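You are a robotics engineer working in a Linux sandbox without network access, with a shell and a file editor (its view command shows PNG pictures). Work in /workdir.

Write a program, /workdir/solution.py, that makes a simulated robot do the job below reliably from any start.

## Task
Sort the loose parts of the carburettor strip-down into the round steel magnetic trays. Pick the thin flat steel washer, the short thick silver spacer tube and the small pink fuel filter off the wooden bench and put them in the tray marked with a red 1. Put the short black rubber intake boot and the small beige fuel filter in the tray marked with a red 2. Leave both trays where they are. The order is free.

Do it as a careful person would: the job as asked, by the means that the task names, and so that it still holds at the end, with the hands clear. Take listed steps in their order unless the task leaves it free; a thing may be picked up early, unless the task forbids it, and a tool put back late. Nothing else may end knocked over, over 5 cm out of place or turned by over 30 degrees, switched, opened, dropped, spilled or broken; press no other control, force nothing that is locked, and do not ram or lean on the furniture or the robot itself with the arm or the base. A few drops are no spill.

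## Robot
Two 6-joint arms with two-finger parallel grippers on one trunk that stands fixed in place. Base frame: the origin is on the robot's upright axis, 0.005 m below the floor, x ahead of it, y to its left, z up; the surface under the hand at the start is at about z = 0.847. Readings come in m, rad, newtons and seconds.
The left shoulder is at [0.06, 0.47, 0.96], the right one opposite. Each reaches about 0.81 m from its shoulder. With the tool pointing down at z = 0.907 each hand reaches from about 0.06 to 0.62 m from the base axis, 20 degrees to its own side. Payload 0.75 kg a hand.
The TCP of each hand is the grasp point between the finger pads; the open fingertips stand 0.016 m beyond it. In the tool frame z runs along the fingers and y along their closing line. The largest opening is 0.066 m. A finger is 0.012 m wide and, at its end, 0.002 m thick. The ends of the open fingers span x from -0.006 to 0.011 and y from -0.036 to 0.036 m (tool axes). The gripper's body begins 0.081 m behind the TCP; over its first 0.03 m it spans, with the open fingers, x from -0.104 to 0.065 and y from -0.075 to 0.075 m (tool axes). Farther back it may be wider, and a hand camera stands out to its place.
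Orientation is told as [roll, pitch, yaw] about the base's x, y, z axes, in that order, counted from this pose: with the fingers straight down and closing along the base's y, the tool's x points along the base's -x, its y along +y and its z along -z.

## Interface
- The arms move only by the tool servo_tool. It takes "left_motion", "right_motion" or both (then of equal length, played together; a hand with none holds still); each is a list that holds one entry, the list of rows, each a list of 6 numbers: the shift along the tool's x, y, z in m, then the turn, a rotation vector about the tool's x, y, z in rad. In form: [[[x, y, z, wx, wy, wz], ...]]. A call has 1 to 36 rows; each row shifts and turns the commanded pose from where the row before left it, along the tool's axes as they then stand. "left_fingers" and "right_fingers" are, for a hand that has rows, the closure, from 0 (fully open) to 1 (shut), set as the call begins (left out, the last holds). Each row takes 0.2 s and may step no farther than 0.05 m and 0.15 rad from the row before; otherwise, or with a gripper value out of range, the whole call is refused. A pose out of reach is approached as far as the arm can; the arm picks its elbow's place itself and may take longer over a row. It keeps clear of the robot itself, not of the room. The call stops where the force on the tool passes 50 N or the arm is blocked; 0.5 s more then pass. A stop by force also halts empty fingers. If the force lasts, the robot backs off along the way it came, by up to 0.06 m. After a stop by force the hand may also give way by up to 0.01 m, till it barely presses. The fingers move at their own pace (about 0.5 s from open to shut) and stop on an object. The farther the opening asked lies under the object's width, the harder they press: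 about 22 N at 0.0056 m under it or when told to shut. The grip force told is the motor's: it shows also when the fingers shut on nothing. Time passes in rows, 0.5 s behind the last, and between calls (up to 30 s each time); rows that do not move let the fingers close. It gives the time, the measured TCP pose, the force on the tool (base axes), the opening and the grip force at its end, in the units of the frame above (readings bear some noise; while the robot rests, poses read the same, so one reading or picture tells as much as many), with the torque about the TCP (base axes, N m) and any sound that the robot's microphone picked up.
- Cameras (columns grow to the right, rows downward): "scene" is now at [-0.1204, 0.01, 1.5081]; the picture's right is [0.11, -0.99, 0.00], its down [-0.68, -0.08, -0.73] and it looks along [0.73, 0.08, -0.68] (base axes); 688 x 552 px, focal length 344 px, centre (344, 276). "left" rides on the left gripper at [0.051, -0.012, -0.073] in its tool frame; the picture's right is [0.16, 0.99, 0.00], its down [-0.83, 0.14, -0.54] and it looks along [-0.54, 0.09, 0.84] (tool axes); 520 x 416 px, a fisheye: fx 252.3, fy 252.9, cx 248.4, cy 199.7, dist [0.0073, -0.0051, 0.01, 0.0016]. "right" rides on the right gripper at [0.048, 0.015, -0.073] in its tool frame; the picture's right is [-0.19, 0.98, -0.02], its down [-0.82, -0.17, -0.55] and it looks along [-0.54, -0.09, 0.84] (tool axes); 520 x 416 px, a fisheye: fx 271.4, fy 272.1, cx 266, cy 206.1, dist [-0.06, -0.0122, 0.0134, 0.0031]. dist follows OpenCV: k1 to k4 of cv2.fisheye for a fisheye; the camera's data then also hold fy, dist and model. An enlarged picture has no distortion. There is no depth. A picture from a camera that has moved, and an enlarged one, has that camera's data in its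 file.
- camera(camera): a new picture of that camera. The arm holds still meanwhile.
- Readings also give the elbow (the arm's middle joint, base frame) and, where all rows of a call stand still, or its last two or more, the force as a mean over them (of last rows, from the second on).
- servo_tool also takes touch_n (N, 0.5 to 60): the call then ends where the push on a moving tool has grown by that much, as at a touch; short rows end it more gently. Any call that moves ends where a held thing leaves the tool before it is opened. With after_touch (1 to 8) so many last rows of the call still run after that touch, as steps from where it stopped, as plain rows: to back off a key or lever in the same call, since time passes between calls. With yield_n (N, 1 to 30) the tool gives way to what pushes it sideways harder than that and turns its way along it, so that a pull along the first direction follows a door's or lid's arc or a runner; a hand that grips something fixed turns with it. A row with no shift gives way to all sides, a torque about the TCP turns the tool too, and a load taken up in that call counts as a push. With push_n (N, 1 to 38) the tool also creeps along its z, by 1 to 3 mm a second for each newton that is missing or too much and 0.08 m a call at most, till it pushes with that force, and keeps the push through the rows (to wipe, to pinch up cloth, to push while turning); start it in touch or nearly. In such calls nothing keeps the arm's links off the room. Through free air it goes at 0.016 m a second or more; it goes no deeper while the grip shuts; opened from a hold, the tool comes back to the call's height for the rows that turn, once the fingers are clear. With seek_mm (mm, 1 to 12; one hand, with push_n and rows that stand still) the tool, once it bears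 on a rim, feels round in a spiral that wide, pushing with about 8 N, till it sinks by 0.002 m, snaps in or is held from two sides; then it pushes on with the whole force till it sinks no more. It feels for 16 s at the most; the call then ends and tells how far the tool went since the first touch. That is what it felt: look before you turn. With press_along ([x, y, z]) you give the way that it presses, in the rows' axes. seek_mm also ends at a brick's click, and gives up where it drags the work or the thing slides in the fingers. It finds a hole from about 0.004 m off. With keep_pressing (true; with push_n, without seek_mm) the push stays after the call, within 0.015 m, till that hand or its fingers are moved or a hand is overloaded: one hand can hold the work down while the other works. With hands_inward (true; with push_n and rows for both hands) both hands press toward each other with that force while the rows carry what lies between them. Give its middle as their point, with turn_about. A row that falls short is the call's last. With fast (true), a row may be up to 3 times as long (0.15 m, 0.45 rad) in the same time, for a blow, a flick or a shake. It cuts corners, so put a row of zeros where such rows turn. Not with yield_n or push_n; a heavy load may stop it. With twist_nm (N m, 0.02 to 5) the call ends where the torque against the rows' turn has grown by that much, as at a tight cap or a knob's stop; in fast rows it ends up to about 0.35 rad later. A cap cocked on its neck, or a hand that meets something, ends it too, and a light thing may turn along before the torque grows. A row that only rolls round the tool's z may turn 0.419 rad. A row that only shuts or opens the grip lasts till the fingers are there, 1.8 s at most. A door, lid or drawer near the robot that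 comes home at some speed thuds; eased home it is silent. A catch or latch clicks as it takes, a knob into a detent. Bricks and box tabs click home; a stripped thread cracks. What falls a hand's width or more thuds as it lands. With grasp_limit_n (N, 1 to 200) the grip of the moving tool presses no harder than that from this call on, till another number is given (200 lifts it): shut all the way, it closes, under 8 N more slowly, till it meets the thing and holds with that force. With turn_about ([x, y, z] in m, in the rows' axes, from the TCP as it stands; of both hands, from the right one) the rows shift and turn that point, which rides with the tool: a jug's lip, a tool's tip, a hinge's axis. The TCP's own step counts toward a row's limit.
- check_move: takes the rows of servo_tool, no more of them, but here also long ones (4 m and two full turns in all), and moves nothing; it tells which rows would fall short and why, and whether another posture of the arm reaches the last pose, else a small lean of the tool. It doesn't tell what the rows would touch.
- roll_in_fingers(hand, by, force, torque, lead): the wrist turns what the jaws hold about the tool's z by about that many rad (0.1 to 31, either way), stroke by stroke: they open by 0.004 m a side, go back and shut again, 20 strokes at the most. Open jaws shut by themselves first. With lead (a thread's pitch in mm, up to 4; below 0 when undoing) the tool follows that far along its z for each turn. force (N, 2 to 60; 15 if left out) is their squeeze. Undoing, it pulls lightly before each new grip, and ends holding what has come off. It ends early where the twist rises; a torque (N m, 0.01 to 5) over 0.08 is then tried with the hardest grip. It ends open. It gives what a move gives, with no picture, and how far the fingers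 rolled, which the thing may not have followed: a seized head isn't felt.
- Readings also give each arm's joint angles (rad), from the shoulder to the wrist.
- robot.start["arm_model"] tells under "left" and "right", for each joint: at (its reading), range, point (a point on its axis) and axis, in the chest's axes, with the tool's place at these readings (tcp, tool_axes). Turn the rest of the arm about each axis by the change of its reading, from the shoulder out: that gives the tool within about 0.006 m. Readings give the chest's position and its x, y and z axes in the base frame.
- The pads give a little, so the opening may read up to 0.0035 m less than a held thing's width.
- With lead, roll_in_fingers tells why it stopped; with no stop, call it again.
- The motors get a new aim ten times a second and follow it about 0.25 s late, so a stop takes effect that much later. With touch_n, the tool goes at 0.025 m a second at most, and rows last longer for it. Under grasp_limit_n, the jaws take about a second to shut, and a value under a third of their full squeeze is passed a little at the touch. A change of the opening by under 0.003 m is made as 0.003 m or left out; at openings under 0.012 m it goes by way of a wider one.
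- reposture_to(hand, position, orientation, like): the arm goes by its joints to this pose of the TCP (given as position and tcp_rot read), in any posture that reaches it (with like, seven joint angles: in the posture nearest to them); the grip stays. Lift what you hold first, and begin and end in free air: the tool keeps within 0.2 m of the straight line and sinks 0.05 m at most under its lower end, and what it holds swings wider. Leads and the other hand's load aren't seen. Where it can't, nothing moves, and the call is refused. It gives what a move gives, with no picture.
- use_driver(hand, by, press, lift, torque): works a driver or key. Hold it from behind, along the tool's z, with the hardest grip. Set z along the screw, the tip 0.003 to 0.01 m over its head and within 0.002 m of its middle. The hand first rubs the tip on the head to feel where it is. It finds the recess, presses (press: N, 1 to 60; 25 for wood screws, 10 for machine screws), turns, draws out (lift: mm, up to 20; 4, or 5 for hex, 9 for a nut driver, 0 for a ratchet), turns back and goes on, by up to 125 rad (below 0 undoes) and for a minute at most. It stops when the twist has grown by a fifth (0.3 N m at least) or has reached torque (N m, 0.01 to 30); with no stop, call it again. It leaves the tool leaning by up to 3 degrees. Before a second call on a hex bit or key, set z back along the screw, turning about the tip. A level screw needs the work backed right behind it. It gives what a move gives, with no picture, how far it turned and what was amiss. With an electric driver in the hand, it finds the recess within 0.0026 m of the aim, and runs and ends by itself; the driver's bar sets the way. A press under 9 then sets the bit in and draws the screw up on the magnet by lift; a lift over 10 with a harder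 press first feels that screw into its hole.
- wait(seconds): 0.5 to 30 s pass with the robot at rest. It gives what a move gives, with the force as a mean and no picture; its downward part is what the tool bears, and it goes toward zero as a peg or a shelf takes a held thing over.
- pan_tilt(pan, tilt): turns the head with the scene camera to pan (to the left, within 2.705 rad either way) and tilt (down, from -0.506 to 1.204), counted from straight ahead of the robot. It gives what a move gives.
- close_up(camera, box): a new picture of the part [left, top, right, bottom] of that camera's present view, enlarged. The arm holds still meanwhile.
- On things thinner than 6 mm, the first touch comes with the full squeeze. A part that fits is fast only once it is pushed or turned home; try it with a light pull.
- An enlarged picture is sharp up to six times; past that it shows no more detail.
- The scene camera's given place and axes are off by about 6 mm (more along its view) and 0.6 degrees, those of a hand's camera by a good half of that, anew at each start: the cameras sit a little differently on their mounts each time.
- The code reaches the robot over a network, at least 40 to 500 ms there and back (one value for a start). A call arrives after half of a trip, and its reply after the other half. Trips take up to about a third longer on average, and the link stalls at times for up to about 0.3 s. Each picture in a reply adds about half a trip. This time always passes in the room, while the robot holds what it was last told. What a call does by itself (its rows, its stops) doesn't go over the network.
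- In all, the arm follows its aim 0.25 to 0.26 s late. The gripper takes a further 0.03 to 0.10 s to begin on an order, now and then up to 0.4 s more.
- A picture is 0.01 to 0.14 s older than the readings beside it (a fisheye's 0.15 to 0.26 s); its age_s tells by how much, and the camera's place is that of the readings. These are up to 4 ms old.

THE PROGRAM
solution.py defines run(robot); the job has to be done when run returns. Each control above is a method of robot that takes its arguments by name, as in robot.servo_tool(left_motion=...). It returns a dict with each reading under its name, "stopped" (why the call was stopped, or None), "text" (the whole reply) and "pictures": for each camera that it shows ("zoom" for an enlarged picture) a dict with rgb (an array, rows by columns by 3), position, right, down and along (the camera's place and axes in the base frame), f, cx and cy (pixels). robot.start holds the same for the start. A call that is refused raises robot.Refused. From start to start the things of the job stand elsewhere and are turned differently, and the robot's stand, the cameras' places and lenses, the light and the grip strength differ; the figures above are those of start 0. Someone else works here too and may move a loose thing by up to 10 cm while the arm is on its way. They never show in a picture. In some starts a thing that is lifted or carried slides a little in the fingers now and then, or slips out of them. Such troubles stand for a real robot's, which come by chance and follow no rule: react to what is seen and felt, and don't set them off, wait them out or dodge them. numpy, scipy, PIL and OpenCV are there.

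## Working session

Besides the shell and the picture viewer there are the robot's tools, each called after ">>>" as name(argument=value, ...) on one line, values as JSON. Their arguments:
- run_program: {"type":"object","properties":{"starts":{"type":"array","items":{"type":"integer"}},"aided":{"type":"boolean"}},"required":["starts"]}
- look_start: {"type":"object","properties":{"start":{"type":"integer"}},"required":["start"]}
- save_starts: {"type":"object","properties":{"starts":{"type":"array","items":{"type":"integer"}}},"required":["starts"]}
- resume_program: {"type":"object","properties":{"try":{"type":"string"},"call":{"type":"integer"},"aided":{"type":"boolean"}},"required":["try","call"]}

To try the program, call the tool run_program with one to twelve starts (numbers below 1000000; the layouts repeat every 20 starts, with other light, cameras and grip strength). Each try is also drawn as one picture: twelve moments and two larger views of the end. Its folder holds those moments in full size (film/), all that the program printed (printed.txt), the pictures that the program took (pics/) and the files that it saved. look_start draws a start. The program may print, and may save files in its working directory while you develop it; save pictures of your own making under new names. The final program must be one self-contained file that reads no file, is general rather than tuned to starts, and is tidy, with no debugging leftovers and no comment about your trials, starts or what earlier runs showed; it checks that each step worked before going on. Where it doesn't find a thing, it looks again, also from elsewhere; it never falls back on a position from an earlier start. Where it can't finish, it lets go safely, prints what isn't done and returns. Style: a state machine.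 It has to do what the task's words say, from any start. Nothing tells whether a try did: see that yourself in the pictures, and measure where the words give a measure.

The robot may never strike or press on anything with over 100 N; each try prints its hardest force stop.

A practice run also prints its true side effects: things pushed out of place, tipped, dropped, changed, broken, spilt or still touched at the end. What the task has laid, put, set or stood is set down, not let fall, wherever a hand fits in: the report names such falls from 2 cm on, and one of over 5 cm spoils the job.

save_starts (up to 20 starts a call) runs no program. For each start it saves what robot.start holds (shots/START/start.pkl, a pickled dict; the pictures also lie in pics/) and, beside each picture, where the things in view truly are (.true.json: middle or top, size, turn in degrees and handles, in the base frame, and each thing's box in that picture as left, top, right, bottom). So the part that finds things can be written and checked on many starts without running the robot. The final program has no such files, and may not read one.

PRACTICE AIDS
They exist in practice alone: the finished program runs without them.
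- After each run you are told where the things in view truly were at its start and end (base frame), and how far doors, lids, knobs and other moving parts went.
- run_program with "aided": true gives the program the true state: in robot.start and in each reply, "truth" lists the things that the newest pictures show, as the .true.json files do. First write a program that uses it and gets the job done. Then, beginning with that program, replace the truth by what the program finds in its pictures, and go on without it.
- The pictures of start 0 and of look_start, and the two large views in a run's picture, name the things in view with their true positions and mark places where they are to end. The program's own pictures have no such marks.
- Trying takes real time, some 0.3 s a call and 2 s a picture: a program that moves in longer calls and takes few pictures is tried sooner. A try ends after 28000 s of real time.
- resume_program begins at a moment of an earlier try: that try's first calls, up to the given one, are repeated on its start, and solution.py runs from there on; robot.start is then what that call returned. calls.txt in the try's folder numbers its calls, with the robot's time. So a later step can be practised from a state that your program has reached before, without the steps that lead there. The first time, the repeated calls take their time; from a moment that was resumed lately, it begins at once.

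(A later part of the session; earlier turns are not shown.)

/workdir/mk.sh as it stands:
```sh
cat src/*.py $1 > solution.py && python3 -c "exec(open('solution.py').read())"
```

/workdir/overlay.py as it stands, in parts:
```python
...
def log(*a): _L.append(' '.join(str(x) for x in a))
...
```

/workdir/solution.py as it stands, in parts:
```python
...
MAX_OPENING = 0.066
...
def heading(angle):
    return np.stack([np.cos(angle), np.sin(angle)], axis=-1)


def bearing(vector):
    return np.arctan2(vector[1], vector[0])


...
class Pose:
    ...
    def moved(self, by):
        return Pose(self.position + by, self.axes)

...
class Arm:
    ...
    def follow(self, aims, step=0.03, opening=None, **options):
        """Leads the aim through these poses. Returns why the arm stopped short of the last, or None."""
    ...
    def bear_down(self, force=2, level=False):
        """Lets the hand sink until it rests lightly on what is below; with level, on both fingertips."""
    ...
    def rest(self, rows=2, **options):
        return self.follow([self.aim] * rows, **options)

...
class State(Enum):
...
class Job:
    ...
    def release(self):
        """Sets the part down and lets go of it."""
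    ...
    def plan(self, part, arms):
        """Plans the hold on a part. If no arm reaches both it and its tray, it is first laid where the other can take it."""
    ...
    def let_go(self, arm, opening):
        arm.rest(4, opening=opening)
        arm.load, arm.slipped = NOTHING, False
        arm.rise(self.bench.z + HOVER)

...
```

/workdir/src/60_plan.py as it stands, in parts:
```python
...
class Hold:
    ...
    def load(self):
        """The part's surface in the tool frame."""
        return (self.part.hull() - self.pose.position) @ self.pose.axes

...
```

```bash
cd /workdir && sed -n 1,175p runs/020_start27/log.txt | cut -c1-230
```

```text
== survey -> MEASURE 
  cal left [ 2.4 -3.1 -3.2] 1.0
== measure -> CHOOSE z0.860 s0.86 1234 pink0.65@0.480,0.362 spac0.79@0.412,0.306 beig0.65@0.355,-0.100 boot0.82@0.335,0.051
== choose -> SEARCH 
!! choose  -> SEARCH
  travel True [ 1.5 -1.4  4.6][ 0.1 -0.3  0. ] lag[ 1.5 -1.4  4.6] F[2.0, -2.0, 6.4]
  loc [-0.6 -9.1 10.2][-0.8 -0.8 -0.9] wrist [-10.2  -7.3  10.1]
  confirm 0 washer True 0.90 [-0.2 -0.2]
== search -> CHOOSE z0.860 s0.86 1234 pink0.65@0.480,0.362 spac0.79@0.412,0.306 beig0.65@0.355,-0.100 boot0.82@0.335,0.051 wash0.90@0.295,0.348
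!! search  -> CHOOSE
== choose -> APPROACH l washer p0 tw30 r0.267 w15+8 c1.0
  travel True [ 0.  -2.7 -2.5][-0.1  0.8  0.3] lag[ 0.  -2.7 -2.5] F[10.3, -6.6, 1.8]
  loc [ 5.3 -4.2  3.7][-0.1 -0.2 -0.2] wrist [ 1.6 -6.5  3.7]
  confirm 1 washer True 0.87 [0.4 0.6]
== approach -> GRASP l washer p0 tw30 r0.267 w15+8 c0.7
  travel True [-4.1 -2.1  0.9][-0.   0.2 -0.2] lag[-4.1 -2.1  0.9] F[-11.2, 4.0, -3.0]
  settle True [2.  0.9 0. ][ 0.1 -0.1 -0.2] lag[3.  0.6 3. ] F[3.2, 0.6, 4.5]
  loc [-1.6 -0.9  3. ][-0.  -0.3 -0.2] wrist [-2.7 -0.3  3. ]
  confirm 2 washer True 0.85 [0.1 0.2]
  lower 57.6 [-0.8 -1.2  0.7][-0.1  0.  -0. ] lag[ 2.2 -0.6  3.8] F[2.0, -1.0, 7.7]
  bear [  0.5   0.1 -16.8][ 0.  -0.1  0.1] lag[ 2.7 -0.4  3.8] F[1.1, 0.3, 11.6] roll0.0
  rescale 1.066 z0.832 pink@0.520,0.377 spac@0.447,0.317 beig@0.386,-0.115 boot@0.365,0.045 wash@0.323,0.363
  rise False True lag [-4.3  1.4 -8.2]
== grasp -> CHOOSE opening 0.0312
!! grasp washe -> CHOOSE
== choose -> APPROACH l washer p0 tw15 r0.286 w16+8 c0.5
  travel True [-0.7  0.3 -5.9][-0.4  1.4 -0.3] lag[-0.7  0.3 -5.9] F[11.5, -5.3, 1.4]
  loc [-3.1 -3.5 -0.5][0.1 0.2 0.2] wrist [-3.7 -1.8 -0.5]
  confirm 3 washer True 0.86 [-0.  0.]
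== approach -> GRASP l washer p0 tw15 r0.286 w16+8 c0.5
  travel True [-5.5 -1.  -4. ][-0.4  1.1 -0.1] lag[-5.5 -1.  -4. ] F[-12.0, 3.8, -1.3]
  settle True [ 0.4 -0.5 -0.2][-0.  -0.4 -0. ] lag[-0.1 -0.1  0.8] F[2.4, -0.6, 5.9]
  loc [-0.1  0.7 -0.8][ 0.  -0.  -0.2] wrist [ 0.1  0.8 -0.8]
  confirm 4 washer True 0.86 [-0. -0.]
  lower 79.3 [ 0.1  0.4 -1.2][-0.1 -0.1 -0.1] lag[-0.1  0.3 -0.4] F[1.7, -1.3, 5.9]
  bear [-0.1 -0.2 -3.2][ 0.1 -0.1 -0. ] lag[-0.2  0.1 -0.4] F[1.1, -0.5, 8.8] roll-0.0
  holding True 86.4 0.0148 12.3
   text 89.2 stopped in row 8 (left hand): the held thing left the tool; the commanded pose is now the measured one
!! stop 89.2 stopped in row 8 (left hand): the held thing left the tool; the commanded p [-3.9, -0.5, -2.0]
  rise False True lag [ 0.   0.  -0.1]
== grasp -> CARRY opening 0.0
  rise True True lag [-3.7  1.5 -8.9]
  rise True True lag [-3.5  1.6 -8.6]
== carry -> SURVEY 
!! carry washe -> SURVEY
  confirm scene pink filter True 0.66 [0.1 0. ]
  confirm scene spacer True 0.79 [-0.2 -0.1]
  confirm scene beige filter True 0.69 [ 0.6 -0.9]
  confirm scene boot True 0.82 [-0.1  0. ]
== survey -> CHOOSE z0.832 s0.92 1234 wash0.85@0.324,0.369 pink0.66@0.520,0.377 spac0.79@0.447,0.317 beig0.69@0.387,-0.116 boot0.82@0.365,0.045
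== choose -> APPROACH l washer p0 tw-0 r0.285 w16+8 c0.0
  travel True [-1.   0.6  0.6][ 0.1  0.2 -0.2] lag[-1.   0.6  0.6] F[1.4, 0.1, 7.1]
  loc [-0.1 -1.1  0.3][0.3 0.  0.2] wrist [-0.1 -0.2  0.3]
  confirm 5 washer True 0.87 [-0.5 -0.5]
== approach -> GRASP l washer p0 tw0 r0.285 w16+8 c0.0
  travel True [-4.7  0.2 -4.7][ 0.3  1.1 -0.1] lag[-4.7  0.2 -4.7] F[-10.1, 5.5, -0.5]
  settle True [ 1.1 -0.1  0.5][-0. -0.  0.] lag[ 0.3 -0.1  0.5] F[1.5, -1.8, 6.2]
  loc [ 0.2  0.7 -0.5][-0.2 -0.2 -0.3] wrist [-0.4  0.  -0.5]
  confirm 6 washer True 0.85 [0.2 0.1]
  lower 131.0 [ 0.3 -0.1 -0.1][-0.1 -0.1 -0.1] lag[ 0.7 -0.1  0.4] F[1.9, 0.1, 6.7]
  bear [-0.4  0.  -4.2][ 0.  -0.1 -0. ] lag[ 0.2 -0.1  0.4] F[1.7, 0.5, 9.0] roll0.1
  holding True 138.3 0.0148 13.0
  rise False True lag [-4.4  1.6 -9.7]
== grasp -> CARRY opening 0.0148
  travel True [-5.4 -1.1 -4. ][ 0.   0.8 -0.2] lag[-5.4 -1.1 -4. ] F[-8.5, 8.8, -2.0]
  loc [-0.1  1.9  0.9][-0.1  0.5  0.2] wrist [2.4 0.1 0.9]
  travel True [-4.7 -0.5 -5.8][-0.   0.9 -0.1] lag[-4.7 -0.5 -5.8] F[-9.8, 8.5, -2.8]
== carry -> RELEASE l washer p0 tw-0 r0.368 w16+3 c0.0 opening 0.0148
   text 149.1 stopped in row 3 (left hand): the held thing left the tool; the commanded pose is now the measured one
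!! stop 149.1 stopped in row 3 (left hand): the held thing left the tool; the commanded p [-0.7, -0.2, -1.6]
  settle True [0.4 1.  2.7][-0.2 -0.2  0. ] lag[ 1.4 -0.2  6. ] F[2.8, -2.2, 5.6]
!!   holding False 151.1 0.0004 0.1
  rise False True lag [-2.2  1.8 -8.1]
  rise True True lag [-2.2  1.8 -8.1]
== release -> SURVEY 
!! release washe -> SURVEY
  confirm scene pink filter True 0.67 [ 0.1 -0. ]
  confirm scene spacer True 0.79 [0.3 0. ]
  confirm scene beige filter True 0.69 [0.1 0.2]
  confirm scene boot True 0.82 [ 0.1 -0. ]
== survey -> CHOOSE z0.832 s0.92 1234 pink0.67@0.520,0.377 spac0.79@0.447,0.317 beig0.69@0.387,-0.116 boot0.82@0.365,0.045
== choose -> SEARCH 
!! choose washe -> SEARCH
  travel True [-2.3  0.4  0.7][ 0.1  0.3 -0.3] lag[-2.3  0.4  0.7] F[1.8, -1.9, 6.3]
  loc [ 0.3 -0.1 -0.6][ 0.3 -0.1  0.2] wrist [ 0.6  0.6 -0.6]
  confirm 7 washer True 0.82 [-0. -0.]
== search -> CHOOSE z0.832 s0.92 1234 pink0.67@0.520,0.377 spac0.79@0.447,0.317 beig0.69@0.387,-0.116 boot0.82@0.365,0.045 wash0.82@0.336,0.229
!! search washe -> CHOOSE
== choose -> APPROACH l washer p0 tw0 r0.369 w17+8 c0.0
  travel True [ -1.9   0.8 -10.1][ 0.4  1.8 -0. ] lag[ -1.9   0.8 -10.1] F[12.1, -9.6, 0.3]
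  loc [0.4 0.3 0.4][-0.3  0.1 -0.3] wrist [ 0.  -1.1  0.4]
  confirm 8 washer True 0.75 [0.5 0.4]
== approach -> GRASP l washer p0 tw0 r0.369 w17+8 c0.0
  travel True [-2.9  0.3 -5.2][ 0.1  1.  -0.1] lag[-2.9  0.3 -5.2] F[-10.6, 8.3, -2.9]
  settle True [ 1.8 -0.4  1.7][ 0.2 -0.4  0.2] lag[ 1.5 -0.8 -1.1] F[-1.6, 0.9, 3.5]
  loc [-0.3  0.6 -0.1][ 0.1 -0.1 -0.1] wrist [ 0.3  1.1 -0.1]
  confirm 9 washer True 0.78 [ 0. -0.]
  lower 200.4 [-2.3  0.7  0.2][0.2 0.2 0.2] lag[-0.9 -0.1 -0.8] F[1.7, -1.5, 6.2]
  bear [ 0.4  0.3 -4.5][ 0.  -0.2 -0. ] lag[-0.5  0.2 -0.8] F[2.0, -1.1, 9.0] roll-0.2
  holding True 207.9 0.0148 11.2
   text 210.5 stopped in row 6 (left hand): the held thing left the tool; the commanded pose is now the measured one
!! stop 210.5 stopped in row 6 (left hand): the held thing left the tool; the commanded p [-0.6, 0.1, -0.1]
  rise False True lag [ 0.   0.2 -0.8]
== grasp -> CARRY opening 0.0
  rise True True lag [ -3.7   3.4 -15.1]
  rise True True lag [ -3.1   2.8 -12.3]
== carry -> SURVEY 
!! carry washe -> SURVEY
  confirm scene pink filter True 0.67 [0.1 0.1]
  confirm scene spacer True 0.79 [0.1 0.1]
  confirm scene beige filter True 0.69 [-0.1 -0.1]
  confirm scene boot True 0.82 [-0.   0.2]
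== survey -> CHOOSE z0.832 s0.92 1234 pink0.67@0.520,0.377 spac0.79@0.447,0.317 beig0.69@0.387,-0.116 boot0.82@0.365,0.046
== choose -> SEARCH 
!! choose washe -> SEARCH
  travel True [-2.1  0.4 -0.8][-0.2  0.3 -0.2] lag[-2.1  0.4 -0.8] F[1.4, -1.0, 6.2]
  loc [-0.2 -1.1 -0.2][ 0.2 -0.1  0.3] wrist [-0.7  0.1 -0.2]
  confirm 10 washer True 0.82 [-0.1 -0.1]
== search -> CHOOSE z0.832 s0.92 1234 pink0.67@0.520,0.377 spac0.79@0.447,0.317 beig0.69@0.387,-0.116 boot0.82@0.365,0.046 wash0.82@0.331,0.235
!! search washe -> CHOOSE
== choose -> APPROACH l washer p0 tw0 r0.361 w17+8 c0.0
  travel True [-1.4  0.2 -8.1][0.1 1.8 0. ] lag[-1.4  0.2 -8.1] F[11.1, -9.3, 0.8]
  loc [0.1 0.4 0.5][-0.3  0.2 -0.3] wrist [-0.1 -1.   0.5]
  confirm 11 washer True 0.80 [0.3 0.5]
== approach -> GRASP l washer p0 tw0 r0.361 w17+8 c0.0
  travel True [-5.4 -0.8 -4.1][-0.2  1.1  0.2] lag[-5.4 -0.8 -4.1] F[-9.9, 8.2, -1.1]
  settle True [2.  0.5 0.5][-0.1 -0.4 -0.1] lag[ 0.5 -0.6 -1. ] F[0.2, 1.1, 3.0]
  loc [ 0.   0.6 -0.2][ 0.1 -0.  -0.1] wrist [ 0.7  0.8 -0.2]
  confirm 12 washer True 0.80 [ 0.2 -0. ]
  lower 259.8 [-1.1  0.6  0.8][0.1 0.1 0.1] lag[-0.6  0.  -0.2] F[2.3, -1.9, 6.7]
  bear [ 0.   0.  -4.9][ 0.  -0.   0.2] lag[-0.6  0.  -0.2] F[2.3, -0.4, 8.6] roll-0.1
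  holding True 267.1 0.0148 11.6
  rise False True lag [ -4.2   2.6 -15.5]
== grasp -> CARRY opening 0.0148
  travel True [ -1.2  -0.9 -10.5][0.2 1.8 0.3] lag[ -1.2  -0.9 -10.5] F[10.5, -10.3, 0.9]
  loc [-0.5 -0.5  0.4][ 0.  -0.   0.2] wrist [-0.7  0.   0.4]
  travel True [-5.1 -1.2 -3.7][0.1 1.  0.2] lag[-5.1 -1.2 -3.7] F[-10.2, 8.0, -1.4]
== carry -> RELEASE l washer p0 tw0 r0.365 w17+3 c0.0 opening 0.0148
   text 276.6 stopped in row 4 (left hand): the held thing left the tool; the commanded pose is now the measured one
!! stop 276.6 stopped in row 4 (left hand): the held thing left the tool; the commanded p [-0.8, -0.6, 1.0]
  settle True [-0.7 -0.5  0.6][ 0.  -0.1  0.1] lag[ 2.3 -0.3  4. ] F[1.1, -3.3, 4.5]
!!   holding False 278.6 0.0 2.3
  rise False True lag [-1.7  1.1 -9.6]
  rise True True lag [-2.   1.3 -9.5]
== release -> SURVEY 
!! release washe -> SURVEY
  confirm scene pink filter True 0.67 [-0.1 -0. ]
  confirm scene spacer True 0.79 [-0.2 -0.1]
  confirm scene beige filter True 0.69 [ 0. -0.]
  confirm scene boot True 0.82 [ 0.1 -0.1]
== survey -> CHOOSE z0.832 s0.92 1234 pink0.67@0.520,0.377 spac0.79@0.447,0.317 beig0.69@0.387,-0.116 boot0.82@0.365,0.045
== choose -> SEARCH 
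!! choose washe -> SEARCH
  travel True [0.4 0.  0.3][ 0.2  0.3 -0.3] lag[0.4 0.  0.3] F[2.6, -2.2, 6.6]
  loc [ 0.4 -0.5 -0.6][ 0.2 -0.   0.2] wrist [ 0.4  0.1 -0.6]
  confirm 13 washer True 0.82 [-0.1 -0. ]
== search -> CHOOSE z0.832 s0.92 1234 pink0.67@0.520,0.377 spac0.79@0.447,0.317 beig0.69@0.387,-0.116 boot0.82@0.365,0.045 wash0.82@0.340,0.233
!! search washe -> CHOOSE
== choose -> APPROACH l washer p0 tw-0 r0.369 w17+8 c0.0
  travel True [ -0.5  -0.7 -11.9][ 0.2  2.1 -0.1] lag[ -0.5  -0.7 -11.9] F[11.7, -9.2, 0.0]
  loc [-0.   0.2  0.4][-0.4  0.1 -0.2] wrist [-0.4 -1.1  0.4]
  confirm 14 washer True 0.81 [0.1 0.5]
== approach -> GRASP l washer p0 tw-0 r0.369 w17+8 c0.0
  travel True [-3.  -0.3 -4. ][-0.   1.   0.2] lag[-3.  -0.3 -4. ] F[-10.8, 8.0, -1.6]
  settle True [-0.1  0.8  0.4][ 0.1 -0.3  0.1] lag[-0.7  1.6 -0.7] F[1.3, -1.3, 4.9]
  loc [ 0.4  0.6 -0.2][ 0.1 -0.  -0.2] wrist [ 0.7  0.5 -0.2]
  confirm 15 washer True 0.80 [ 0.3 -0. ]
  lower 327.5 [-0.5 -1.1 -0.2][0.3 0.2 0.1] lag[-1.2  0.5 -0.9] F[2.9, -1.9, 6.0]
  bear [ 0.6 -0.1 -4.1][-0.3 -0.2 -0. ] lag[-0.6  0.4 -0.9] F[5.2, -3.0, 11.6] roll0.0
  holding True 335.0 0.0148 12.6
  rise False True lag [ -3.3   2.9 -15.5]
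== grasp -> CARRY opening 0.0148
  travel True [ -0.3   0.  -10.5][0.1 2.3 0.2] lag[ -0.3   0.  -10.5] F[10.7, -10.5, -0.7]
  loc [-0.6 -0.1  0.3][-0.  -0.1  0.2] wrist [-0.8  0.4  0.3]
  travel True [-4.9 -0.2 -3.3][-0.1  1.1  0.3] lag[-4.9 -0.2 -3.3] F[-10.5, 7.8, -1.3]
```

```bash
cd /workdir && sed -n 176,296p runs/020_start27/log.txt | grep -E "^==|lower|bear|holding" | cut -c1-150 | grep -v "choose\|approach"; cat > st.py <<'E'
import glob,re,numpy as np
R=[]
for d in sorted(glob.glob('runs/01[23]_start*')+glob.glob('runs/020_start*')):
    try: L=open(d+'/log.txt').read().split('\n')
    except: continue
    on=False
    for l in L:
        if l.startswith('== approach -> GRASP'): nm=l.split()[5]
        if l.startswith('== grasp -> CARRY'): on=True
        elif on and l.startswith('  loc'):
            v=[float(x) for x in re.findall(r'-?\d+\.\d*',l)[:3]]; R.append((d[5:],nm,v)); on=False
        elif l.startswith('=='): on=False
V=np.array([r[2] for r in R]); print(len(V),V.std(0),np.abs(V).max(0))
for r in R:
    if r[1]=='washer': print(r[0][9:],r[2],end='; ')
E
python3 st.py; ls runs/020_start27 runs | head -30 | tr '\n' ' '
```

```text
== carry -> RELEASE l washer p0 tw0 r0.367 w17+3 c0.0 opening 0.0148
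  holding True 345.4 0.0148 13.1
  lower 347.6 [-0.8  0.4 -1.9][0.2 0.5 0.2] lag[ 0.   0.3 -1. ] F[2.8, -1.3, 6.2]
  bear [ 0.9 -0.2 -2.1][-0.1 -0.3 -0. ] lag[ 0.9  0.1 -1. ] F[4.9, -3.5, 8.5] roll-0.2
== release -> CHECK 
== check -> CHOOSE 0.77 moved 0 off 19
  lower 372.1 [ 0.3 -0.2 -0.6][-0.2 -0.1  0.1] lag[-0.6  0.  -2.5] F[3.7, -1.9, 6.2]
  holding True 375.1 0.0194 9.5
== grasp -> CARRY opening 0.0194
== carry -> RELEASE l pink filter p0 tw3 r0.387 w20+3 c0.6 opening 0.0194
  holding True 387.6 0.0194 8.9
  lower 389.8 [-1.6 -0.4  0.9][0.1 0.3 0.2] lag[-0.3  0.   0.1] F[2.4, -2.0, 6.3]
  bear [-0.2  0.2 -3.8][ 0.  -0.1 -0. ] lag[-0.5  0.3  0.1] F[1.0, -1.2, 7.8] roll-0.1
== release -> CHECK 
== check -> CHOOSE 0.58 moved 2 off 19
  lower 419.0 [-1.  -1.4  0.6][ 0.1 -0.2  0.2] lag[-1.3 -0.7 -1.7] F[-2.6, -0.3, 4.5]
  holding True 422.1 0.0209 9.2
== grasp -> CARRY opening 0.0209
== carry -> RELEASE l spacer p0 tw27 r0.388 w22+3 c1.5 opening 0.0209
  holding True 434.8 0.0209 9.5
  lower 436.8 [0.1 1.2 1. ][0.2 0.1 0.1] lag[-1.2  1.4 -2.7] F[-1.1, 2.0, 4.2]
  bear [ 0.7  0.3 -4.5][-0.  -0.1 -0.1] lag[-0.5  1.6 -2.7] F[1.2, -0.2, 9.0] roll-0.2
== release -> CHECK 
== check -> CHOOSE 0.62 moved 1 off 23
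  lower 469.6 [0.1 0.  0.9][ 0.2 -0.4  0.1] lag[ 1.1  0.3 -5.8] F[1.7, 2.7, 5.8]
  holding True 472.6 0.0194 8.9
== grasp -> CARRY opening 0.0194
== carry -> RELEASE r beige filter p15 tw15 r0.540 w20+3 c1.1 opening 0.0194
  holding True 483.2 0.0194 8.7
  lower 486.3 [ 0.2  0.2 -0.5][ 0.1 -0.1  0.2] lag[ 1.1 -0.6 -7.8] F[3.9, 3.2, 5.2]
  bear [ 1.1  0.2 -4.3][ 0.2 -0.4  0.2] lag[ 2.2 -0.5 -7.8] F[-2.8, -2.8, 5.4] roll-0.2
== release -> CHECK 
== check -> CHOOSE 0.58 moved 3 off 23
  lower 509.2 [-0.6 -0.2 -1. ][-0.2 -0.1  0.3] lag[-2.1  0.7 -5.6] F[0.0, 0.4, 3.2]
  holding True 512.2 0.0357 9.3
== grasp -> CARRY opening 0.0357
== carry -> RELEASE r boot p20 tw-15 r0.535 w36+3 c1.7 opening 0.0357
  holding True 528.2 0.0357 9.4
  lower 532.8 [-2.3 -0.7 -4. ][0.1 0.5 0.2] lag[ -3.4  -0.6 -10.1] F[-18.6, -16.4, -1.1]
  bear [ 3.   0.3 -0.1][-0.3 -0.7 -0. ] lag[ -0.4  -0.3 -10.1] F[3.3, 3.3, 7.5] roll0.3
== release -> CHECK 
== check -> CHOOSE 0.75 moved 1 off 20
== survey -> CHOOSE z0.832 s0.92 1234 wash0.76@0.339,0.238 pink0.61@0.341,0.208 spac0.62@0.370,0.239 beig0.58@0.471,-0.044 boot0.75@0.508,-0.066
101 [1.93694697 2.12389277 1.43208778] [9.1 9.2 5. ]
10 [0.0, -0.2, -0.8]; 11 [0.9, -0.9, -0.7]; 12 [0.3, -1.2, 0.7]; 13 [6.5, -3.4, 0.5]; 7 [-1.2, 0.3, 0.9]; 8 [0.1, -2.5, -0.8]; 9 [2.5, 1.9, 1.4]; 10 [4.4, 0.2, 0.5]; 11 [0.3, -2.1, -1.0]; 12 [0.6, -1.6, 0.9]; 5 [2.4, 0.5, 0.7]; 9 [3.6, 1.7, 1.1]; 15 [2.1, -0.7, 0.2]; 17 [0.1, 3.2, -2.9]; 19 [0.6, -0.2, -0.3]; 25 [1.5, -1.4, 0.1]; 27 [-0.1, 1.9, 0.9]; 27 [-0.5, -0.5, 0.4]; 27 [-0.6, -0.1, 0.3]; 31 [-0.5, 0.1, 0.8]; 32 [0.2, -1.1, 1.0]; 36 [0.2, -1.1, -0.5]; runs: 002_start0 003_start0 004_start13 004_start2 005_start1 005_start11 005_start12 005_start13 005_start16 005_start17 005_start2 005_start4 005_start5 005_start6 005_start7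 005_start9 006_start0 006_start3 007_start0 007_start10 007_start14 007_start8 008_start0 009_start0 009_start1 009_start2 009_start3 010_start1 011_start1 
```

```bash
cd /workdir && sed -n 1,150p src/30_things.py
```

```text
@dataclass(frozen=True)
class Kind:
    """A round part at its usual size: a body with a bore or a spigot at each end, its look, and its tray.

    The tint is counted from bare steel and the shades from the wood around the part.
    """

    tray: str
    length: float
    radius: float
    tint: tuple
    shades: tuple
    stances: tuple
    bore: float = 0.0
    spigot: float = 0.0


UPRIGHT, LYING = True, False
TRAYS = ("1", "2")
SPIGOT_RADIUS = 0.003
KINDS = {
    "washer": Kind("1", 0.0016, 0.009, (0.0, -0.06), (-0.7, 0.9), (UPRIGHT,), bore=0.0033),
    "pink filter": Kind("1", 0.0275, 0.0108, (0.44, -0.03), (-0.1, 1.0), (LYING,), spigot=0.011),
    "spacer": Kind("1", 0.0333, 0.0118, (-0.01, 0.0), (0.0, 1.1), (LYING, UPRIGHT), bore=0.0055),
    "beige filter": Kind("2", 0.0275, 0.0108, (0.06, -0.2), (0.15, 1.3), (LYING,), spigot=0.011),
    "boot": Kind("2", 0.0375, 0.0193, (0.045, -0.055), (-1.8, 0.0), (UPRIGHT, LYING), bore=0.0135),
}


def arc(centre, first, second, radius, count, span=2 * np.pi):
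    """Points on a circle, and the step from each to the next."""
    angles = ((np.arange(count) + 0.5) * span / count)[:, None]
    points = centre + radius * (np.cos(angles) * first + np.sin(angles) * second)
    return points, radius * span / count * (np.cos(angles) * second - np.sin(angles) * first)


def line(start, end, count):
    """Points on a straight edge, and the step from each to the next."""
    step = (np.asarray(end) - start) / count
    return start + (np.arange(count)[:, None] + 0.5) * step, np.tile(step, (count, 1))


def joined(edges):
    return tuple(np.concatenate(column) for column in zip(*edges))


@dataclass(frozen=True, eq=False)
class Part:
    name: str
    xy: np.ndarray
    base: float
    upright: bool
    yaw: float = 0.0
    size: float = 1.0
    score: float = 0.0

    @property
    def radius(self):
        return self.size * KINDS[self.name].radius

    @property
    def length(self):
        return self.size * KINDS[self.name].length

    @property
    def spigot(self):
        return self.size * KINDS[self.name].spigot

    @property
    def height(self):
        return self.length if self.upright else 2 * self.radius

    @property
    def centre(self):
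        return np.append(self.xy, self.base + self.height / 2)

    @property
    def axis(self):
        return UP if self.upright else np.append(heading(self.yaw), 0)

    @property
    def flat(self):
        return self.height < 0.004

    def hull(self):
        """Points all over the part's surface."""
        first = np.append(heading(self.yaw + np.pi / 2), 0)
        rings = [(along * self.length, self.radius) for along in np.linspace(-0.5, 0.5, 5)]
        rings += [(way * (self.length / 2 + self.spigot), SPIGOT_RADIUS) for way in (-1, 1)]
        return np.concatenate([arc(self.centre + along * self.axis, first, np.cross(self.axis, first), radius, 18)[0]
                               for along, radius in rings])

    def top_over(self, points):
        """The height of the part's top over these points in plan; zero beside it."""
        along, across = np.abs(np.moveaxis((points[..., :2] - self.xy) @ about_z(self.yaw)[:2, :2], -1, 0))
        if self.upright:
            return (self.base + self.height) * (np.hypot(along, across) < self.radius)
        radius = np.select([along < self.length / 2, along < self.length / 2 + self.spigot], [self.radius, SPIGOT_RADIUS])
        return (self.centre[2] + np.sqrt(np.abs(radius ** 2 - across ** 2))) * (across < radius)

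    def outline(self, eye):
        """The edges that show from eye."""
        centre, half, radius = self.centre, self.length / 2, self.radius
        axis = self.axis if self.axis @ (eye - centre) > 0 else -self.axis
        beyond = axis @ (eye - centre) - half
        toward = eye - centre - (beyond + half) * axis
        aside = np.linalg.norm(toward)
        toward /= aside
        side = np.cross(axis, toward)
        near, far = centre + half * axis, centre - half * axis
        bore = self.size * KINDS[self.name].bore
        if self.flat:
            return joined([arc(centre, side, toward, radius, 32), arc(centre, side, toward, bore, 12)])
        edges = [arc(near, side, toward, radius, 24, 2 * np.pi if beyond > 0 else np.pi),
                 arc(far, side, toward, radius, 12, np.pi)]
        if bore and beyond > 0.25 * aside:
            edges.append(arc(near, side, toward, bore, 16))
        for way in (side, -side):
            edges.append(line(near + radius * way, far + radius * way, 10))
            if self.spigot:
                hidden = np.clip(radius * beyond / aside, 0, self.spigot)
                for root, out, start in ((near, axis, 0), (far, -axis, hidden)):
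                    root = root + SPIGOT_RADIUS * way
                    edges.append(line(root + start * out, root + self.spigot * out, 4))
        return joined(edges)


@dataclass(frozen=True, eq=False)
class Tray:
    xy: np.ndarray
    base: float
    size: float = 1.0
    depth: float = 0.0235
    score: float = 0.0

    @property
    def radius(self):
        return 0.074 * self.size

    @property
    def floor(self):
        return self.base + 0.0115 * self.size

    @property
    def centre(self):
        return np.append(self.xy, self.floor + self.depth * self.size)

    def holds(self, xy):
```

```bash
cd /workdir && sed -n 150,175p src/30_things.py; sed -n '/^class Clutter/,/^class Bench/p' src/35_find.py; sed -n '/^class Pose/,/^class View/p' src/10_base.py; head -20 src/10_base.py; sed -n '/^def localise/,/^def /p' src/20_bench.py
```

```text
    def holds(self, xy):
        return distance(self.xy, xy) < 0.9 * self.radius

    def hull(self):
        x, y, _ = np.eye(3)
        rings = ((self.centre[2], 1), (self.floor, 0.85), (self.base, 0.6))
        return np.concatenate([arc(np.append(self.xy, z), x, y, share * self.radius, 32)[0] for z, share in rings])

    def top_over(self, points):
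        return np.interp(distance(points, self.xy) / self.radius, [0.7, 0.92, 1.02],
                         [self.floor, self.centre[2], self.centre[2]], right=0)

    def outline(self, eye):
        """The rim and the ring pressed into the floor."""
        x, y, _ = np.eye(3)
        return joined([arc(self.centre, x, y, self.radius, 64),
                       arc(np.append(self.xy, self.floor), x, y, 0.515 * self.radius, 40)])


class Edges:
    """The edges in the part of a view around a point, seen square on."""

    def __init__(self, view, centre, half, cell, gain=1):
        along = centre - view.position
        distance = np.linalg.norm(along)
        along = along / distance
class Clutter:
    """The other things on the bench, each taken to be a few times as tall as it is wide."""

    def __init__(self, plan, known):
        edges = np.linalg.norm(np.gradient(plan.colour, axis=(0, 1)), axis=(0, 3)) > 0.11
        self.plan, self.mask = plan, plan.not_wood() | edges & plan.valid
        self.leave_out(known)

    def leave_out(self, things):
        mask = self.mask & ~self.plan.covered_by(things, 0.008)
        self.mask = ndimage.binary_opening(ndimage.binary_closing(mask, np.ones((7, 7))), np.ones((4, 4)))
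        width = 2 * self.plan.cell * ndimage.maximum_filter(ndimage.distance_transform_edt(self.mask), 15)
        self.height = np.minimum(2 * width, 0.2) * ndimage.binary_dilation(self.mask, iterations=2)

    def is_bare(self, point):
        return sample(np.float32(self.plan.valid & ~self.mask), self.plan.cells_behind([point]))[0] > 0.5

    def intrusion(self, points):
        """How deep these points may lie in it. One before bare wood, as the scene camera looks, does not."""
        depth = self.plan.z + sample(self.height, self.plan.cells(points)) - np.maximum(points[:, 2], self.plan.z)
        return np.max(depth * (sample(self.height, self.plan.cells_behind(points)) > 0), initial=0)


class Bench:
class Pose:
    """Where a hand's TCP is; the columns of axes are the tool's axes."""

    position: np.ndarray
    axes: np.ndarray

    @property
    def pitch(self):
        """How far the fingers lean from straight down."""
        return np.arccos(np.clip(-self.axes[2, 2], -1, 1))

    @property
    def closing(self):
        """The bearing of the line along which the fingers close."""
        return bearing(self.axes[:, 1])

    def moved(self, by):
        return Pose(self.position + by, self.axes)

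    def at_height(self, z):
        return Pose(np.append(self.position[:2], z), self.axes)

    def place(self, points):
        return self.position + np.asarray(points) @ self.axes.T


class View:
from collections import Counter
from contextlib import suppress
from dataclasses import dataclass, replace
from enum import Enum, auto
from functools import cached_property
from itertools import combinations, product

import cv2
import numpy as np
from scipy import ndimage
from scipy.optimize import least_squares, minimize
from scipy.spatial.transform import Rotation

HANDS = ("left", "right")
UP = np.array([0.0, 0.0, 1.0])
FINGERS_DOWN = np.diag([-1.0, 1.0, -1.0])
MAX_OPENING = 0.066


def about_z(angle):
def localise(scene, view, z, slack):
    """A hand's view with its true pose over the bench, found from the wood's grain; None if that fails."""
    height = view.position[2] - z
    fine = max(0.0007, height / 220)
    for cell, search, needed in ((2 * fine, slack, 10), (fine, 8 * fine, 18), (fine, 2 * fine, 18)):
        here, there = match_grain(scene, view, z, cell, search)
        if len(here) < needed:
            return None
        view = pose_from_pairs(view, z, here, there)
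    return view


def cast_against(scene, view, z):
```

```bash
cd /workdir && cat exp4.py; ls runs/020_start27 shots | tr '\n' ' '
```

```text
class Exp(Job):
    n = 0
    def choose(self):
        global GRIP_FORCE
        GRIP_FORCE = (4, 10, 30)[self.n % 3]
        self.approaches.clear()
        if self.n >= 9 or self.entered[State.CHOOSE] > 25 or "washer" not in self.bench.parts: return State.FINISH
        self.plan(self.bench.parts["washer"], self.arms)
        return State.APPROACH
    def grasp(self):
        r = super().grasp()
        if r is not State.CARRY: print(f"miss{GRIP_FORCE}", end="; ")
        return r
    def carry(self):
        arm = self.grip.arm; self.n += 1
        o = arm.opening; k = 0; home = arm.aim
        while k < 5 and not arm.slipped:
            arm.follow([home.moved(0.06 * np.append(heading(bearing(arm.shoulder - home.position)), 0.6)), home], step=0.015); k += 1
        print(f"F{GRIP_FORCE} p{np.degrees(self.grip.pitch):.0f} o{o*1e3:.1f}", f"SLIP{k}" if arm.slipped else "ok", end="; ")
        self.place, self.sure_of_height = self.grip, False
        if arm.slipped: self.let_go(arm, MAX_OPENING)
        else: self.release()
        self.bench.parts["washer"] = self.grip.part
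        return State.CHOOSE


def run(robot):
    Exp(robot).run()
runs/020_start27: calls.txt film film.png log.txt pics printed.txt scene1.pkl scene2.pkl scene3.pkl scene4.pkl scene5.pkl scene6.pkl solution.py views.pkl  shots: 0 1 10 11 12 13 14 15 16 17 18 19 2 3 4 5 6 7 8 9 # notes (dev only)
```

>>> save_starts(starts=[27,25,31,32,36])

```text
shots/27: start.pkl, pics/000_scene.true.json, pics/000_right.true.json, pics/000_left.true.json
shots/25: start.pkl, pics/000_scene.true.json, pics/000_right.true.json, pics/000_left.true.json
shots/31: start.pkl, pics/000_scene.true.json, pics/000_right.true.json, pics/000_left.true.json
shots/32: start.pkl, pics/000_scene.true.json, pics/000_right.true.json, pics/000_left.true.json
shots/36: start.pkl, pics/000_scene.true.json, pics/000_right.true.json, pics/000_left.true.json
```

```bash
cd /workdir && cat > st2.py <<'E'
import glob,re,json,numpy as np
from collections import defaultdict
O=defaultdict(list); S=defaultdict(lambda:[0,0])
for d in sorted(glob.glob('runs/0*_start*')):
    try: L=open(d+'/log.txt').read().split('\n')
    except: continue
    s=int(d.split('start')[1]); nm=''
    if d[5:8]=='019': continue
    for l in L:
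        if l.startswith('== approach -> GRASP'): nm=l.split()[5]
        if nm=='washer' and l.startswith('  holding True'): O[s].append(l.split()[3]+'/'+l.split()[4])
        if nm=='washer' and l.startswith('== grasp -> CARRY'): S[s][1]+=1
        if nm=='washer' and l.startswith('   text') and 'left the tool' in l: S[s][0]+=1
for s in sorted(S):
    sz=None
    for f in glob.glob(f'shots/{s}/pics/*.true.json'):
        T=json.load(open(f)); T=T if isinstance(T,list) else T.get('things',T)
        for t in (T if isinstance(T,list) else [dict(v,name=k) for k,v in T.items()]):
            if 'washer' in t['name']: sz=t['size']
    print(s,sz,S[s],O[s][:3])
E
python3 st2.py
```

```text
0 [0.017, 0.017, 0.001] [0, 2] ['0.0151/8.9', '0.0151/7.9', '0.0151/8.2']
1 [0.017, 0.017, 0.002] [0, 2] ['0.0153/9.3', '0.0153/9.5', '0.0153/9.3']
2 None [0, 1] ['0.018/8.5', '0.018/7.8', '0.018/7.8']
3 [0.018, 0.018, 0.002] [1, 1] ['0.0158/9.6', '0.0158/9.9', '0.0158/10.0']
4 [0.019, 0.019, 0.002] [0, 1] []
5 [0.019, 0.019, 0.002] [0, 2] []
6 [0.019, 0.019, 0.002] [0, 1] []
7 [0.017, 0.017, 0.001] [0, 1] []
8 [0.019, 0.019, 0.002] [0, 1] []
9 [0.017, 0.017, 0.002] [0, 2] []
10 [0.017, 0.017, 0.002] [1, 3] []
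11 [0.019, 0.019, 0.002] [1, 3] []
12 None [1, 3] []
13 [0.019, 0.019, 0.002] [0, 1] []
15 [0.019, 0.019, 0.002] [0, 1] ['0.0168/12.1', '0.0168/11.8']
17 None [0, 1] ['0.0154/13.4', '0.0154/13.1']
19 [0.017, 0.017, 0.001] [0, 1] ['0.015/13.2', '0.0147/13.2']
25 [0.019, 0.019, 0.002] [0, 1] ['0.0175/11.7', '0.0172/14.6']
27 [0.017, 0.017, 0.001] [4, 5] ['0.0148/12.3', '0.0148/13.0', '0.0148/11.2']
31 [0.019, 0.019, 0.002] [0, 1] ['0.0175/11.7', '0.0175/11.4']
32 None [0, 1] ['0.0166/11.5', '0.0166/12.5']
36 [0.019, 0.019, 0.002] [0, 1] ['0.0171/13.2', '0.0171/13.0']
```

```bash
cd /workdir && cat > exp5.py <<'E'


COND = [(14, 3), (5, 3), (14, 12), (7, 12)]
class Exp(Job):
    n = 0
    res = {}
    def choose(self):
        global PINCH_FORCE
        self.c = COND[self.n % len(COND)]
        PINCH_FORCE = self.c[0]
        self.approaches.clear()
        if self.n >= 16 or self.entered[State.CHOOSE] > 60: return State.FINISH
        if "washer" not in self.bench.parts: return State.SEARCH if self.leads else State.FINISH
        self.plan(self.bench.parts["washer"], self.arms)
        return State.APPROACH
    def reach_down(self, arm, pose, located):
        r = super().reach_down(arm, pose, located)
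        if r and self.c[1] > 3: arm.bear_down(self.c[1], level=True)
        return r
    def grasp(self):
        sc = self.scaled
        r = super().grasp()
        if r is not State.CARRY and sc:
            self.res.setdefault(self.c, []).append(f"miss{self.last*1e3:.0f}"); self.n += 1
        return r
    def holding(self):
        a = self.grip.arm
        if not len(a.load):
            for _ in range(3):
                if a.opening > self.grip.width: a.rest(10)
        self.last = a.opening
        return super().holding()
    last = 0
    def carry(self):
        arm = self.grip.arm; self.n += 1
        o = self.last; k = 0; home = arm.aim
        while k < 4 and not arm.slipped:
            arm.follow([home.moved(0.04 * np.append(heading(bearing(arm.shoulder - home.position)+1.2), -1))]*2, step=0.015); k += 1
            if not arm.slipped: arm.follow([home], step=0.015)
        self.res.setdefault(self.c, []).append(f"{o*1e3:.1f}" + (f"SLIP{k}" if arm.slipped else ""))
        self.place, self.sure_of_height = self.grip, False
        if arm.slipped: self.let_go(arm, MAX_OPENING)
        else: self.release()
        self.bench.parts["washer"] = self.grip.part
        return State.CHOOSE
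    def unsorted(self): return []


def run(robot):
    Exp(robot).run()
    for k, v in Exp.res.items(): print(k, *v)
E
sh mk.sh exp5.py && python3 -c "import ast;ast.parse(open('solution.py').read())"
```

```text
(no output)
```

>>> run_program(starts=[27,10,19])

```text
start 27: the program ran to its end; ended at 760 s after 492 calls; force stops 0; side effects: none; picture: runs/022_start27/film.png
truly, at the start (base frame, m): steel washer middle [0.326, 0.366, 0.834], turned 49.0 degrees; magnetic tray 1 top [0.352, 0.223, 0.843], turned -1.0 degrees; intake boot middle [0.363, 0.048, 0.85], turned -130.0 degrees; magnetic tray 2 top [0.487, -0.052, 0.843], turned 11.0 degrees; spacer middle [0.451, 0.32, 0.844], turned -108.0 degrees; fuel filter middle [0.525, 0.378, 0.843], turned 101.0 degrees; fuel filter middle [0.384, -0.11, 0.843], turned -75.0 degrees; measuring jug middle [0.655, -0.33, 0.898], turned -158.0 degrees; magnetic tray middle [0.352, 0.223, 0.85], turned -1.0 degrees; jet spanner middle [0.572, 0.272, 0.835], turned -25.0 degrees
truly, at the end (base frame, m): steel washer middle [0.306, 0.343, 0.834], turned 41.0 degrees; magnetic tray 1 top [0.352, 0.223, 0.843], turned -1.0 degrees; intake boot middle [0.363, 0.048, 0.85], turned -130.0 degrees; magnetic tray 2 top [0.487, -0.052, 0.843], turned 11.0 degrees; spacer middle [0.451, 0.32, 0.844], turned -108.0 degrees; fuel filter middle [0.525, 0.378, 0.843], turned 101.0 degrees; fuel filter middle [0.384, -0.11, 0.843], turned -75.0 degrees; magnetic tray middle [0.352, 0.223, 0.85], turned -1.0 degrees; jet spanner middle [0.572, 0.272, 0.835], turned -25.0 degrees
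truly, parts that move: choke lever turns from 0 (shut) to 72 (open) degrees: -0 at the start, -0 to -0 on the way, -0 at the end; throttle lever turns from 0 (shut) to 55 (open) degrees: -0 at the start, -0 to -0 on the way, -0 at the end; fourth drain screw turns from 0 (shut) to 360 (open) degrees: -0 at the start, -0 to -0 on the way, -0 at the end; third drain screw turns from 0 (shut) to 360 (open) degrees: 0 at the start, 0 to 0 on the way, 0 at the end
(14, 3) 14.8 14.8SLIP2 14.8 14.8
(5, 3) miss18 15.2 15.2 15.2
(14, 12) miss20 14.8 miss21 14.8
(7, 12) miss21 miss24 miss28 miss25

start 10: the program ran to its end; ended at 488 s after 238 calls; force stops 0; side effects: none; picture: runs/022_start10/film.png
truly, at the start (base frame, m): steel washer middle [0.506, 0.109, 0.87], turned 125.0 degrees; magnetic tray 1 top [0.333, -0.057, 0.88], turned -42.0 degrees; intake boot middle [0.276, -0.21, 0.888], turned -149.0 degrees; magnetic tray 2 top [0.466, -0.246, 0.88], turned -90.0 degrees; spacer middle [0.446, 0.155, 0.881], turned -174.0 degrees; fuel filter middle [0.456, 0.224, 0.88], turned -128.0 degrees; fuel filter middle [0.577, -0.245, 0.88], turned 141.0 degrees; magnetic tray middle [0.333, -0.057, 0.887], turned -42.0 degrees; magnetic tray middle [0.466, -0.246, 0.885], turned -90.0 degrees; jet spanner middle [0.545, 0.121, 0.871], turned -22.0 degrees; brass brush middle [0.623, 0.037, 0.88], turned -37.0 degrees; grease tin lid middle [0.681, -0.133, 0.899], turned -112.0 degrees; grease tin middle [0.681, -0.133, 0.886], turned -112.0 degrees
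truly, at the end (base frame, m): steel washer middle [0.508, 0.109, 0.87], turned 103.0 degrees; magnetic tray 1 top [0.333, -0.057, 0.88], turned -42.0 degrees; intake boot middle [0.276, -0.21, 0.888], turned -149.0 degrees; magnetic tray 2 top [0.466, -0.246, 0.88], turned -90.0 degrees; spacer middle [0.446, 0.155, 0.881], turned -174.0 degrees; fuel filter middle [0.456, 0.224, 0.88], turned -128.0 degrees; fuel filter middle [0.577, -0.245, 0.88], turned 141.0 degrees; magnetic tray middle [0.466, -0.246, 0.885], turned -90.0 degrees; choke lever middle [0.539, 0.592, 0.94], turned to -0.0 degrees (shut 0.0, open 72.0); throttle lever middle [0.587, 0.588, 0.967], turned to -0.0 degrees (shut 0.0, open 55.0); float bowl middle [0.513, 0.614, 0.886], turned -80.0 degrees; carburettor bank middle [0.568, 0.588, 0.922], turned -80.0 degrees; float bowl middle [0.526, 0.543, 0.886], turned -80.0 degrees; float bowl middle [0.5, 0.686, 0.886], turned -80.0 degrees; top cover middle [0.604, 0.631, 0.969], turned -80.0 degrees; top cover middle [0.591, 0.702, 0.969], turned -80.0 degrees
truly, parts that move: choke lever turns from 0 (shut) to 72 (open) degrees: -0 at the start, -0 to -0 on the way, -0 at the end; throttle lever turns from 0 (shut) to 55 (open) degrees: -0 at the start, -0 to -0 on the way, -0 at the end; third drain screw turns from 0 (shut) to 360 (open) degrees: 0 at the start, 0 to 0 on the way, 0 at the end; fourth drain screw turns from 0 (shut) to 360 (open) degrees: 0 at the start, 0 to 0 on the way, 0 at the end; second drain screw turns from 0 (shut) to 360 (open) degrees: -0 at the start, -0 to -0 on the way, -0 at the end
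(14, 3) 15.4 15.5
(5, 3) miss24 15.8
(14, 12) miss0
(7, 12) miss32

start 19: the program ran to its end; ended at 951 s after 470 calls; force stops 0; side effects: none; picture: runs/022_start19/film.png
truly, at the start (base frame, m): steel washer middle [0.471, 0.358, 0.842], turned 8.0 degrees; magnetic tray 1 top [0.459, 0.153, 0.852], turned -90.0 degrees; intake boot middle [0.413, 0.003, 0.859], turned 103.0 degrees; magnetic tray 2 top [0.566, -0.026, 0.852], turned -145.0 degrees; spacer middle [0.36, 0.38, 0.853], turned 106.0 degrees; fuel filter middle [0.402, 0.324, 0.852], turned -158.0 degrees; fuel filter middle [0.525, -0.167, 0.852], turned 8.0 degrees; magnetic tray middle [0.459, 0.153, 0.859], turned -90.0 degrees; jet spanner middle [0.579, 0.284, 0.843], turned 7.0 degrees; magnetic tray middle [0.566, -0.026, 0.857], turned -145.0 degrees; float bowl middle [0.595, 0.615, 0.858], turned -82.0 degrees; top cover middle [0.683, 0.627, 0.937], turned -82.0 degrees; float bowl middle [0.586, 0.684, 0.858], turned -82.0 degrees; cross-head screwdriver middle [0.797, 0.345, 0.854], turned -176.0 degrees; brass brush middle [0.706, 0.224, 0.853], turned -39.0 degrees; choke lever middle [0.6, 0.73, 0.91], turned to -0.0 degrees (shut 0.0, open 72.0)
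truly, at the end (base frame, m): steel washer middle [0.481, 0.361, 0.842], turned 8.0 degrees; magnetic tray 1 top [0.459, 0.153, 0.852], turned -90.0 degrees; intake boot middle [0.413, 0.003, 0.859], turned 103.0 degrees; magnetic tray 2 top [0.566, -0.026, 0.852], turned -145.0 degrees; spacer middle [0.36, 0.38, 0.853], turned 106.0 degrees; fuel filter middle [0.402, 0.324, 0.852], turned -158.0 degrees; fuel filter middle [0.525, -0.167, 0.852], turned 8.0 degrees; jet spanner middle [0.579, 0.284, 0.843], turned 7.0 degrees; magnetic tray middle [0.459, 0.153, 0.859], turned -90.0 degrees; top cover middle [0.683, 0.627, 0.937], turned -82.0 degrees; cross-head screwdriver middle [0.797, 0.345, 0.854], turned -176.0 degrees; float bowl middle [0.595, 0.615, 0.858], turned -82.0 degrees; brass brush middle [0.706, 0.224, 0.853], turned -39.0 degrees; flat screwdriver middle [0.805, 0.285, 0.854], turned 179.0 degrees; measuring jug middle [0.648, -0.46, 0.904], turned -167.0 degrees; float bowl middle [0.586, 0.684, 0.858], turned -82.0 degrees
truly, parts that move: choke lever turns from 0 (shut) to 72 (open) degrees: -0 at the start, -0 to -0 on the way, -0 at the end; throttle lever turns from 0 (shut) to 55 (open) degrees: -0 at the start, -0 to -0 on the way, -0 at the end; fourth drain screw turns from 0 (shut) to 360 (open) degrees: 0 at the start, 0 to 0 on the way, 0 at the end; third drain screw turns from 0 (shut) to 360 (open) degrees: 0 at the start, 0 to 0 on the way, 0 at the end
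(14, 3) 15.0 14.7 14.7 14.7
(5, 3) miss31 miss21 miss31 miss31
(14, 12) 15.0 15.0 15.0 15.0
(7, 12) miss31 miss33 miss30 miss30
```

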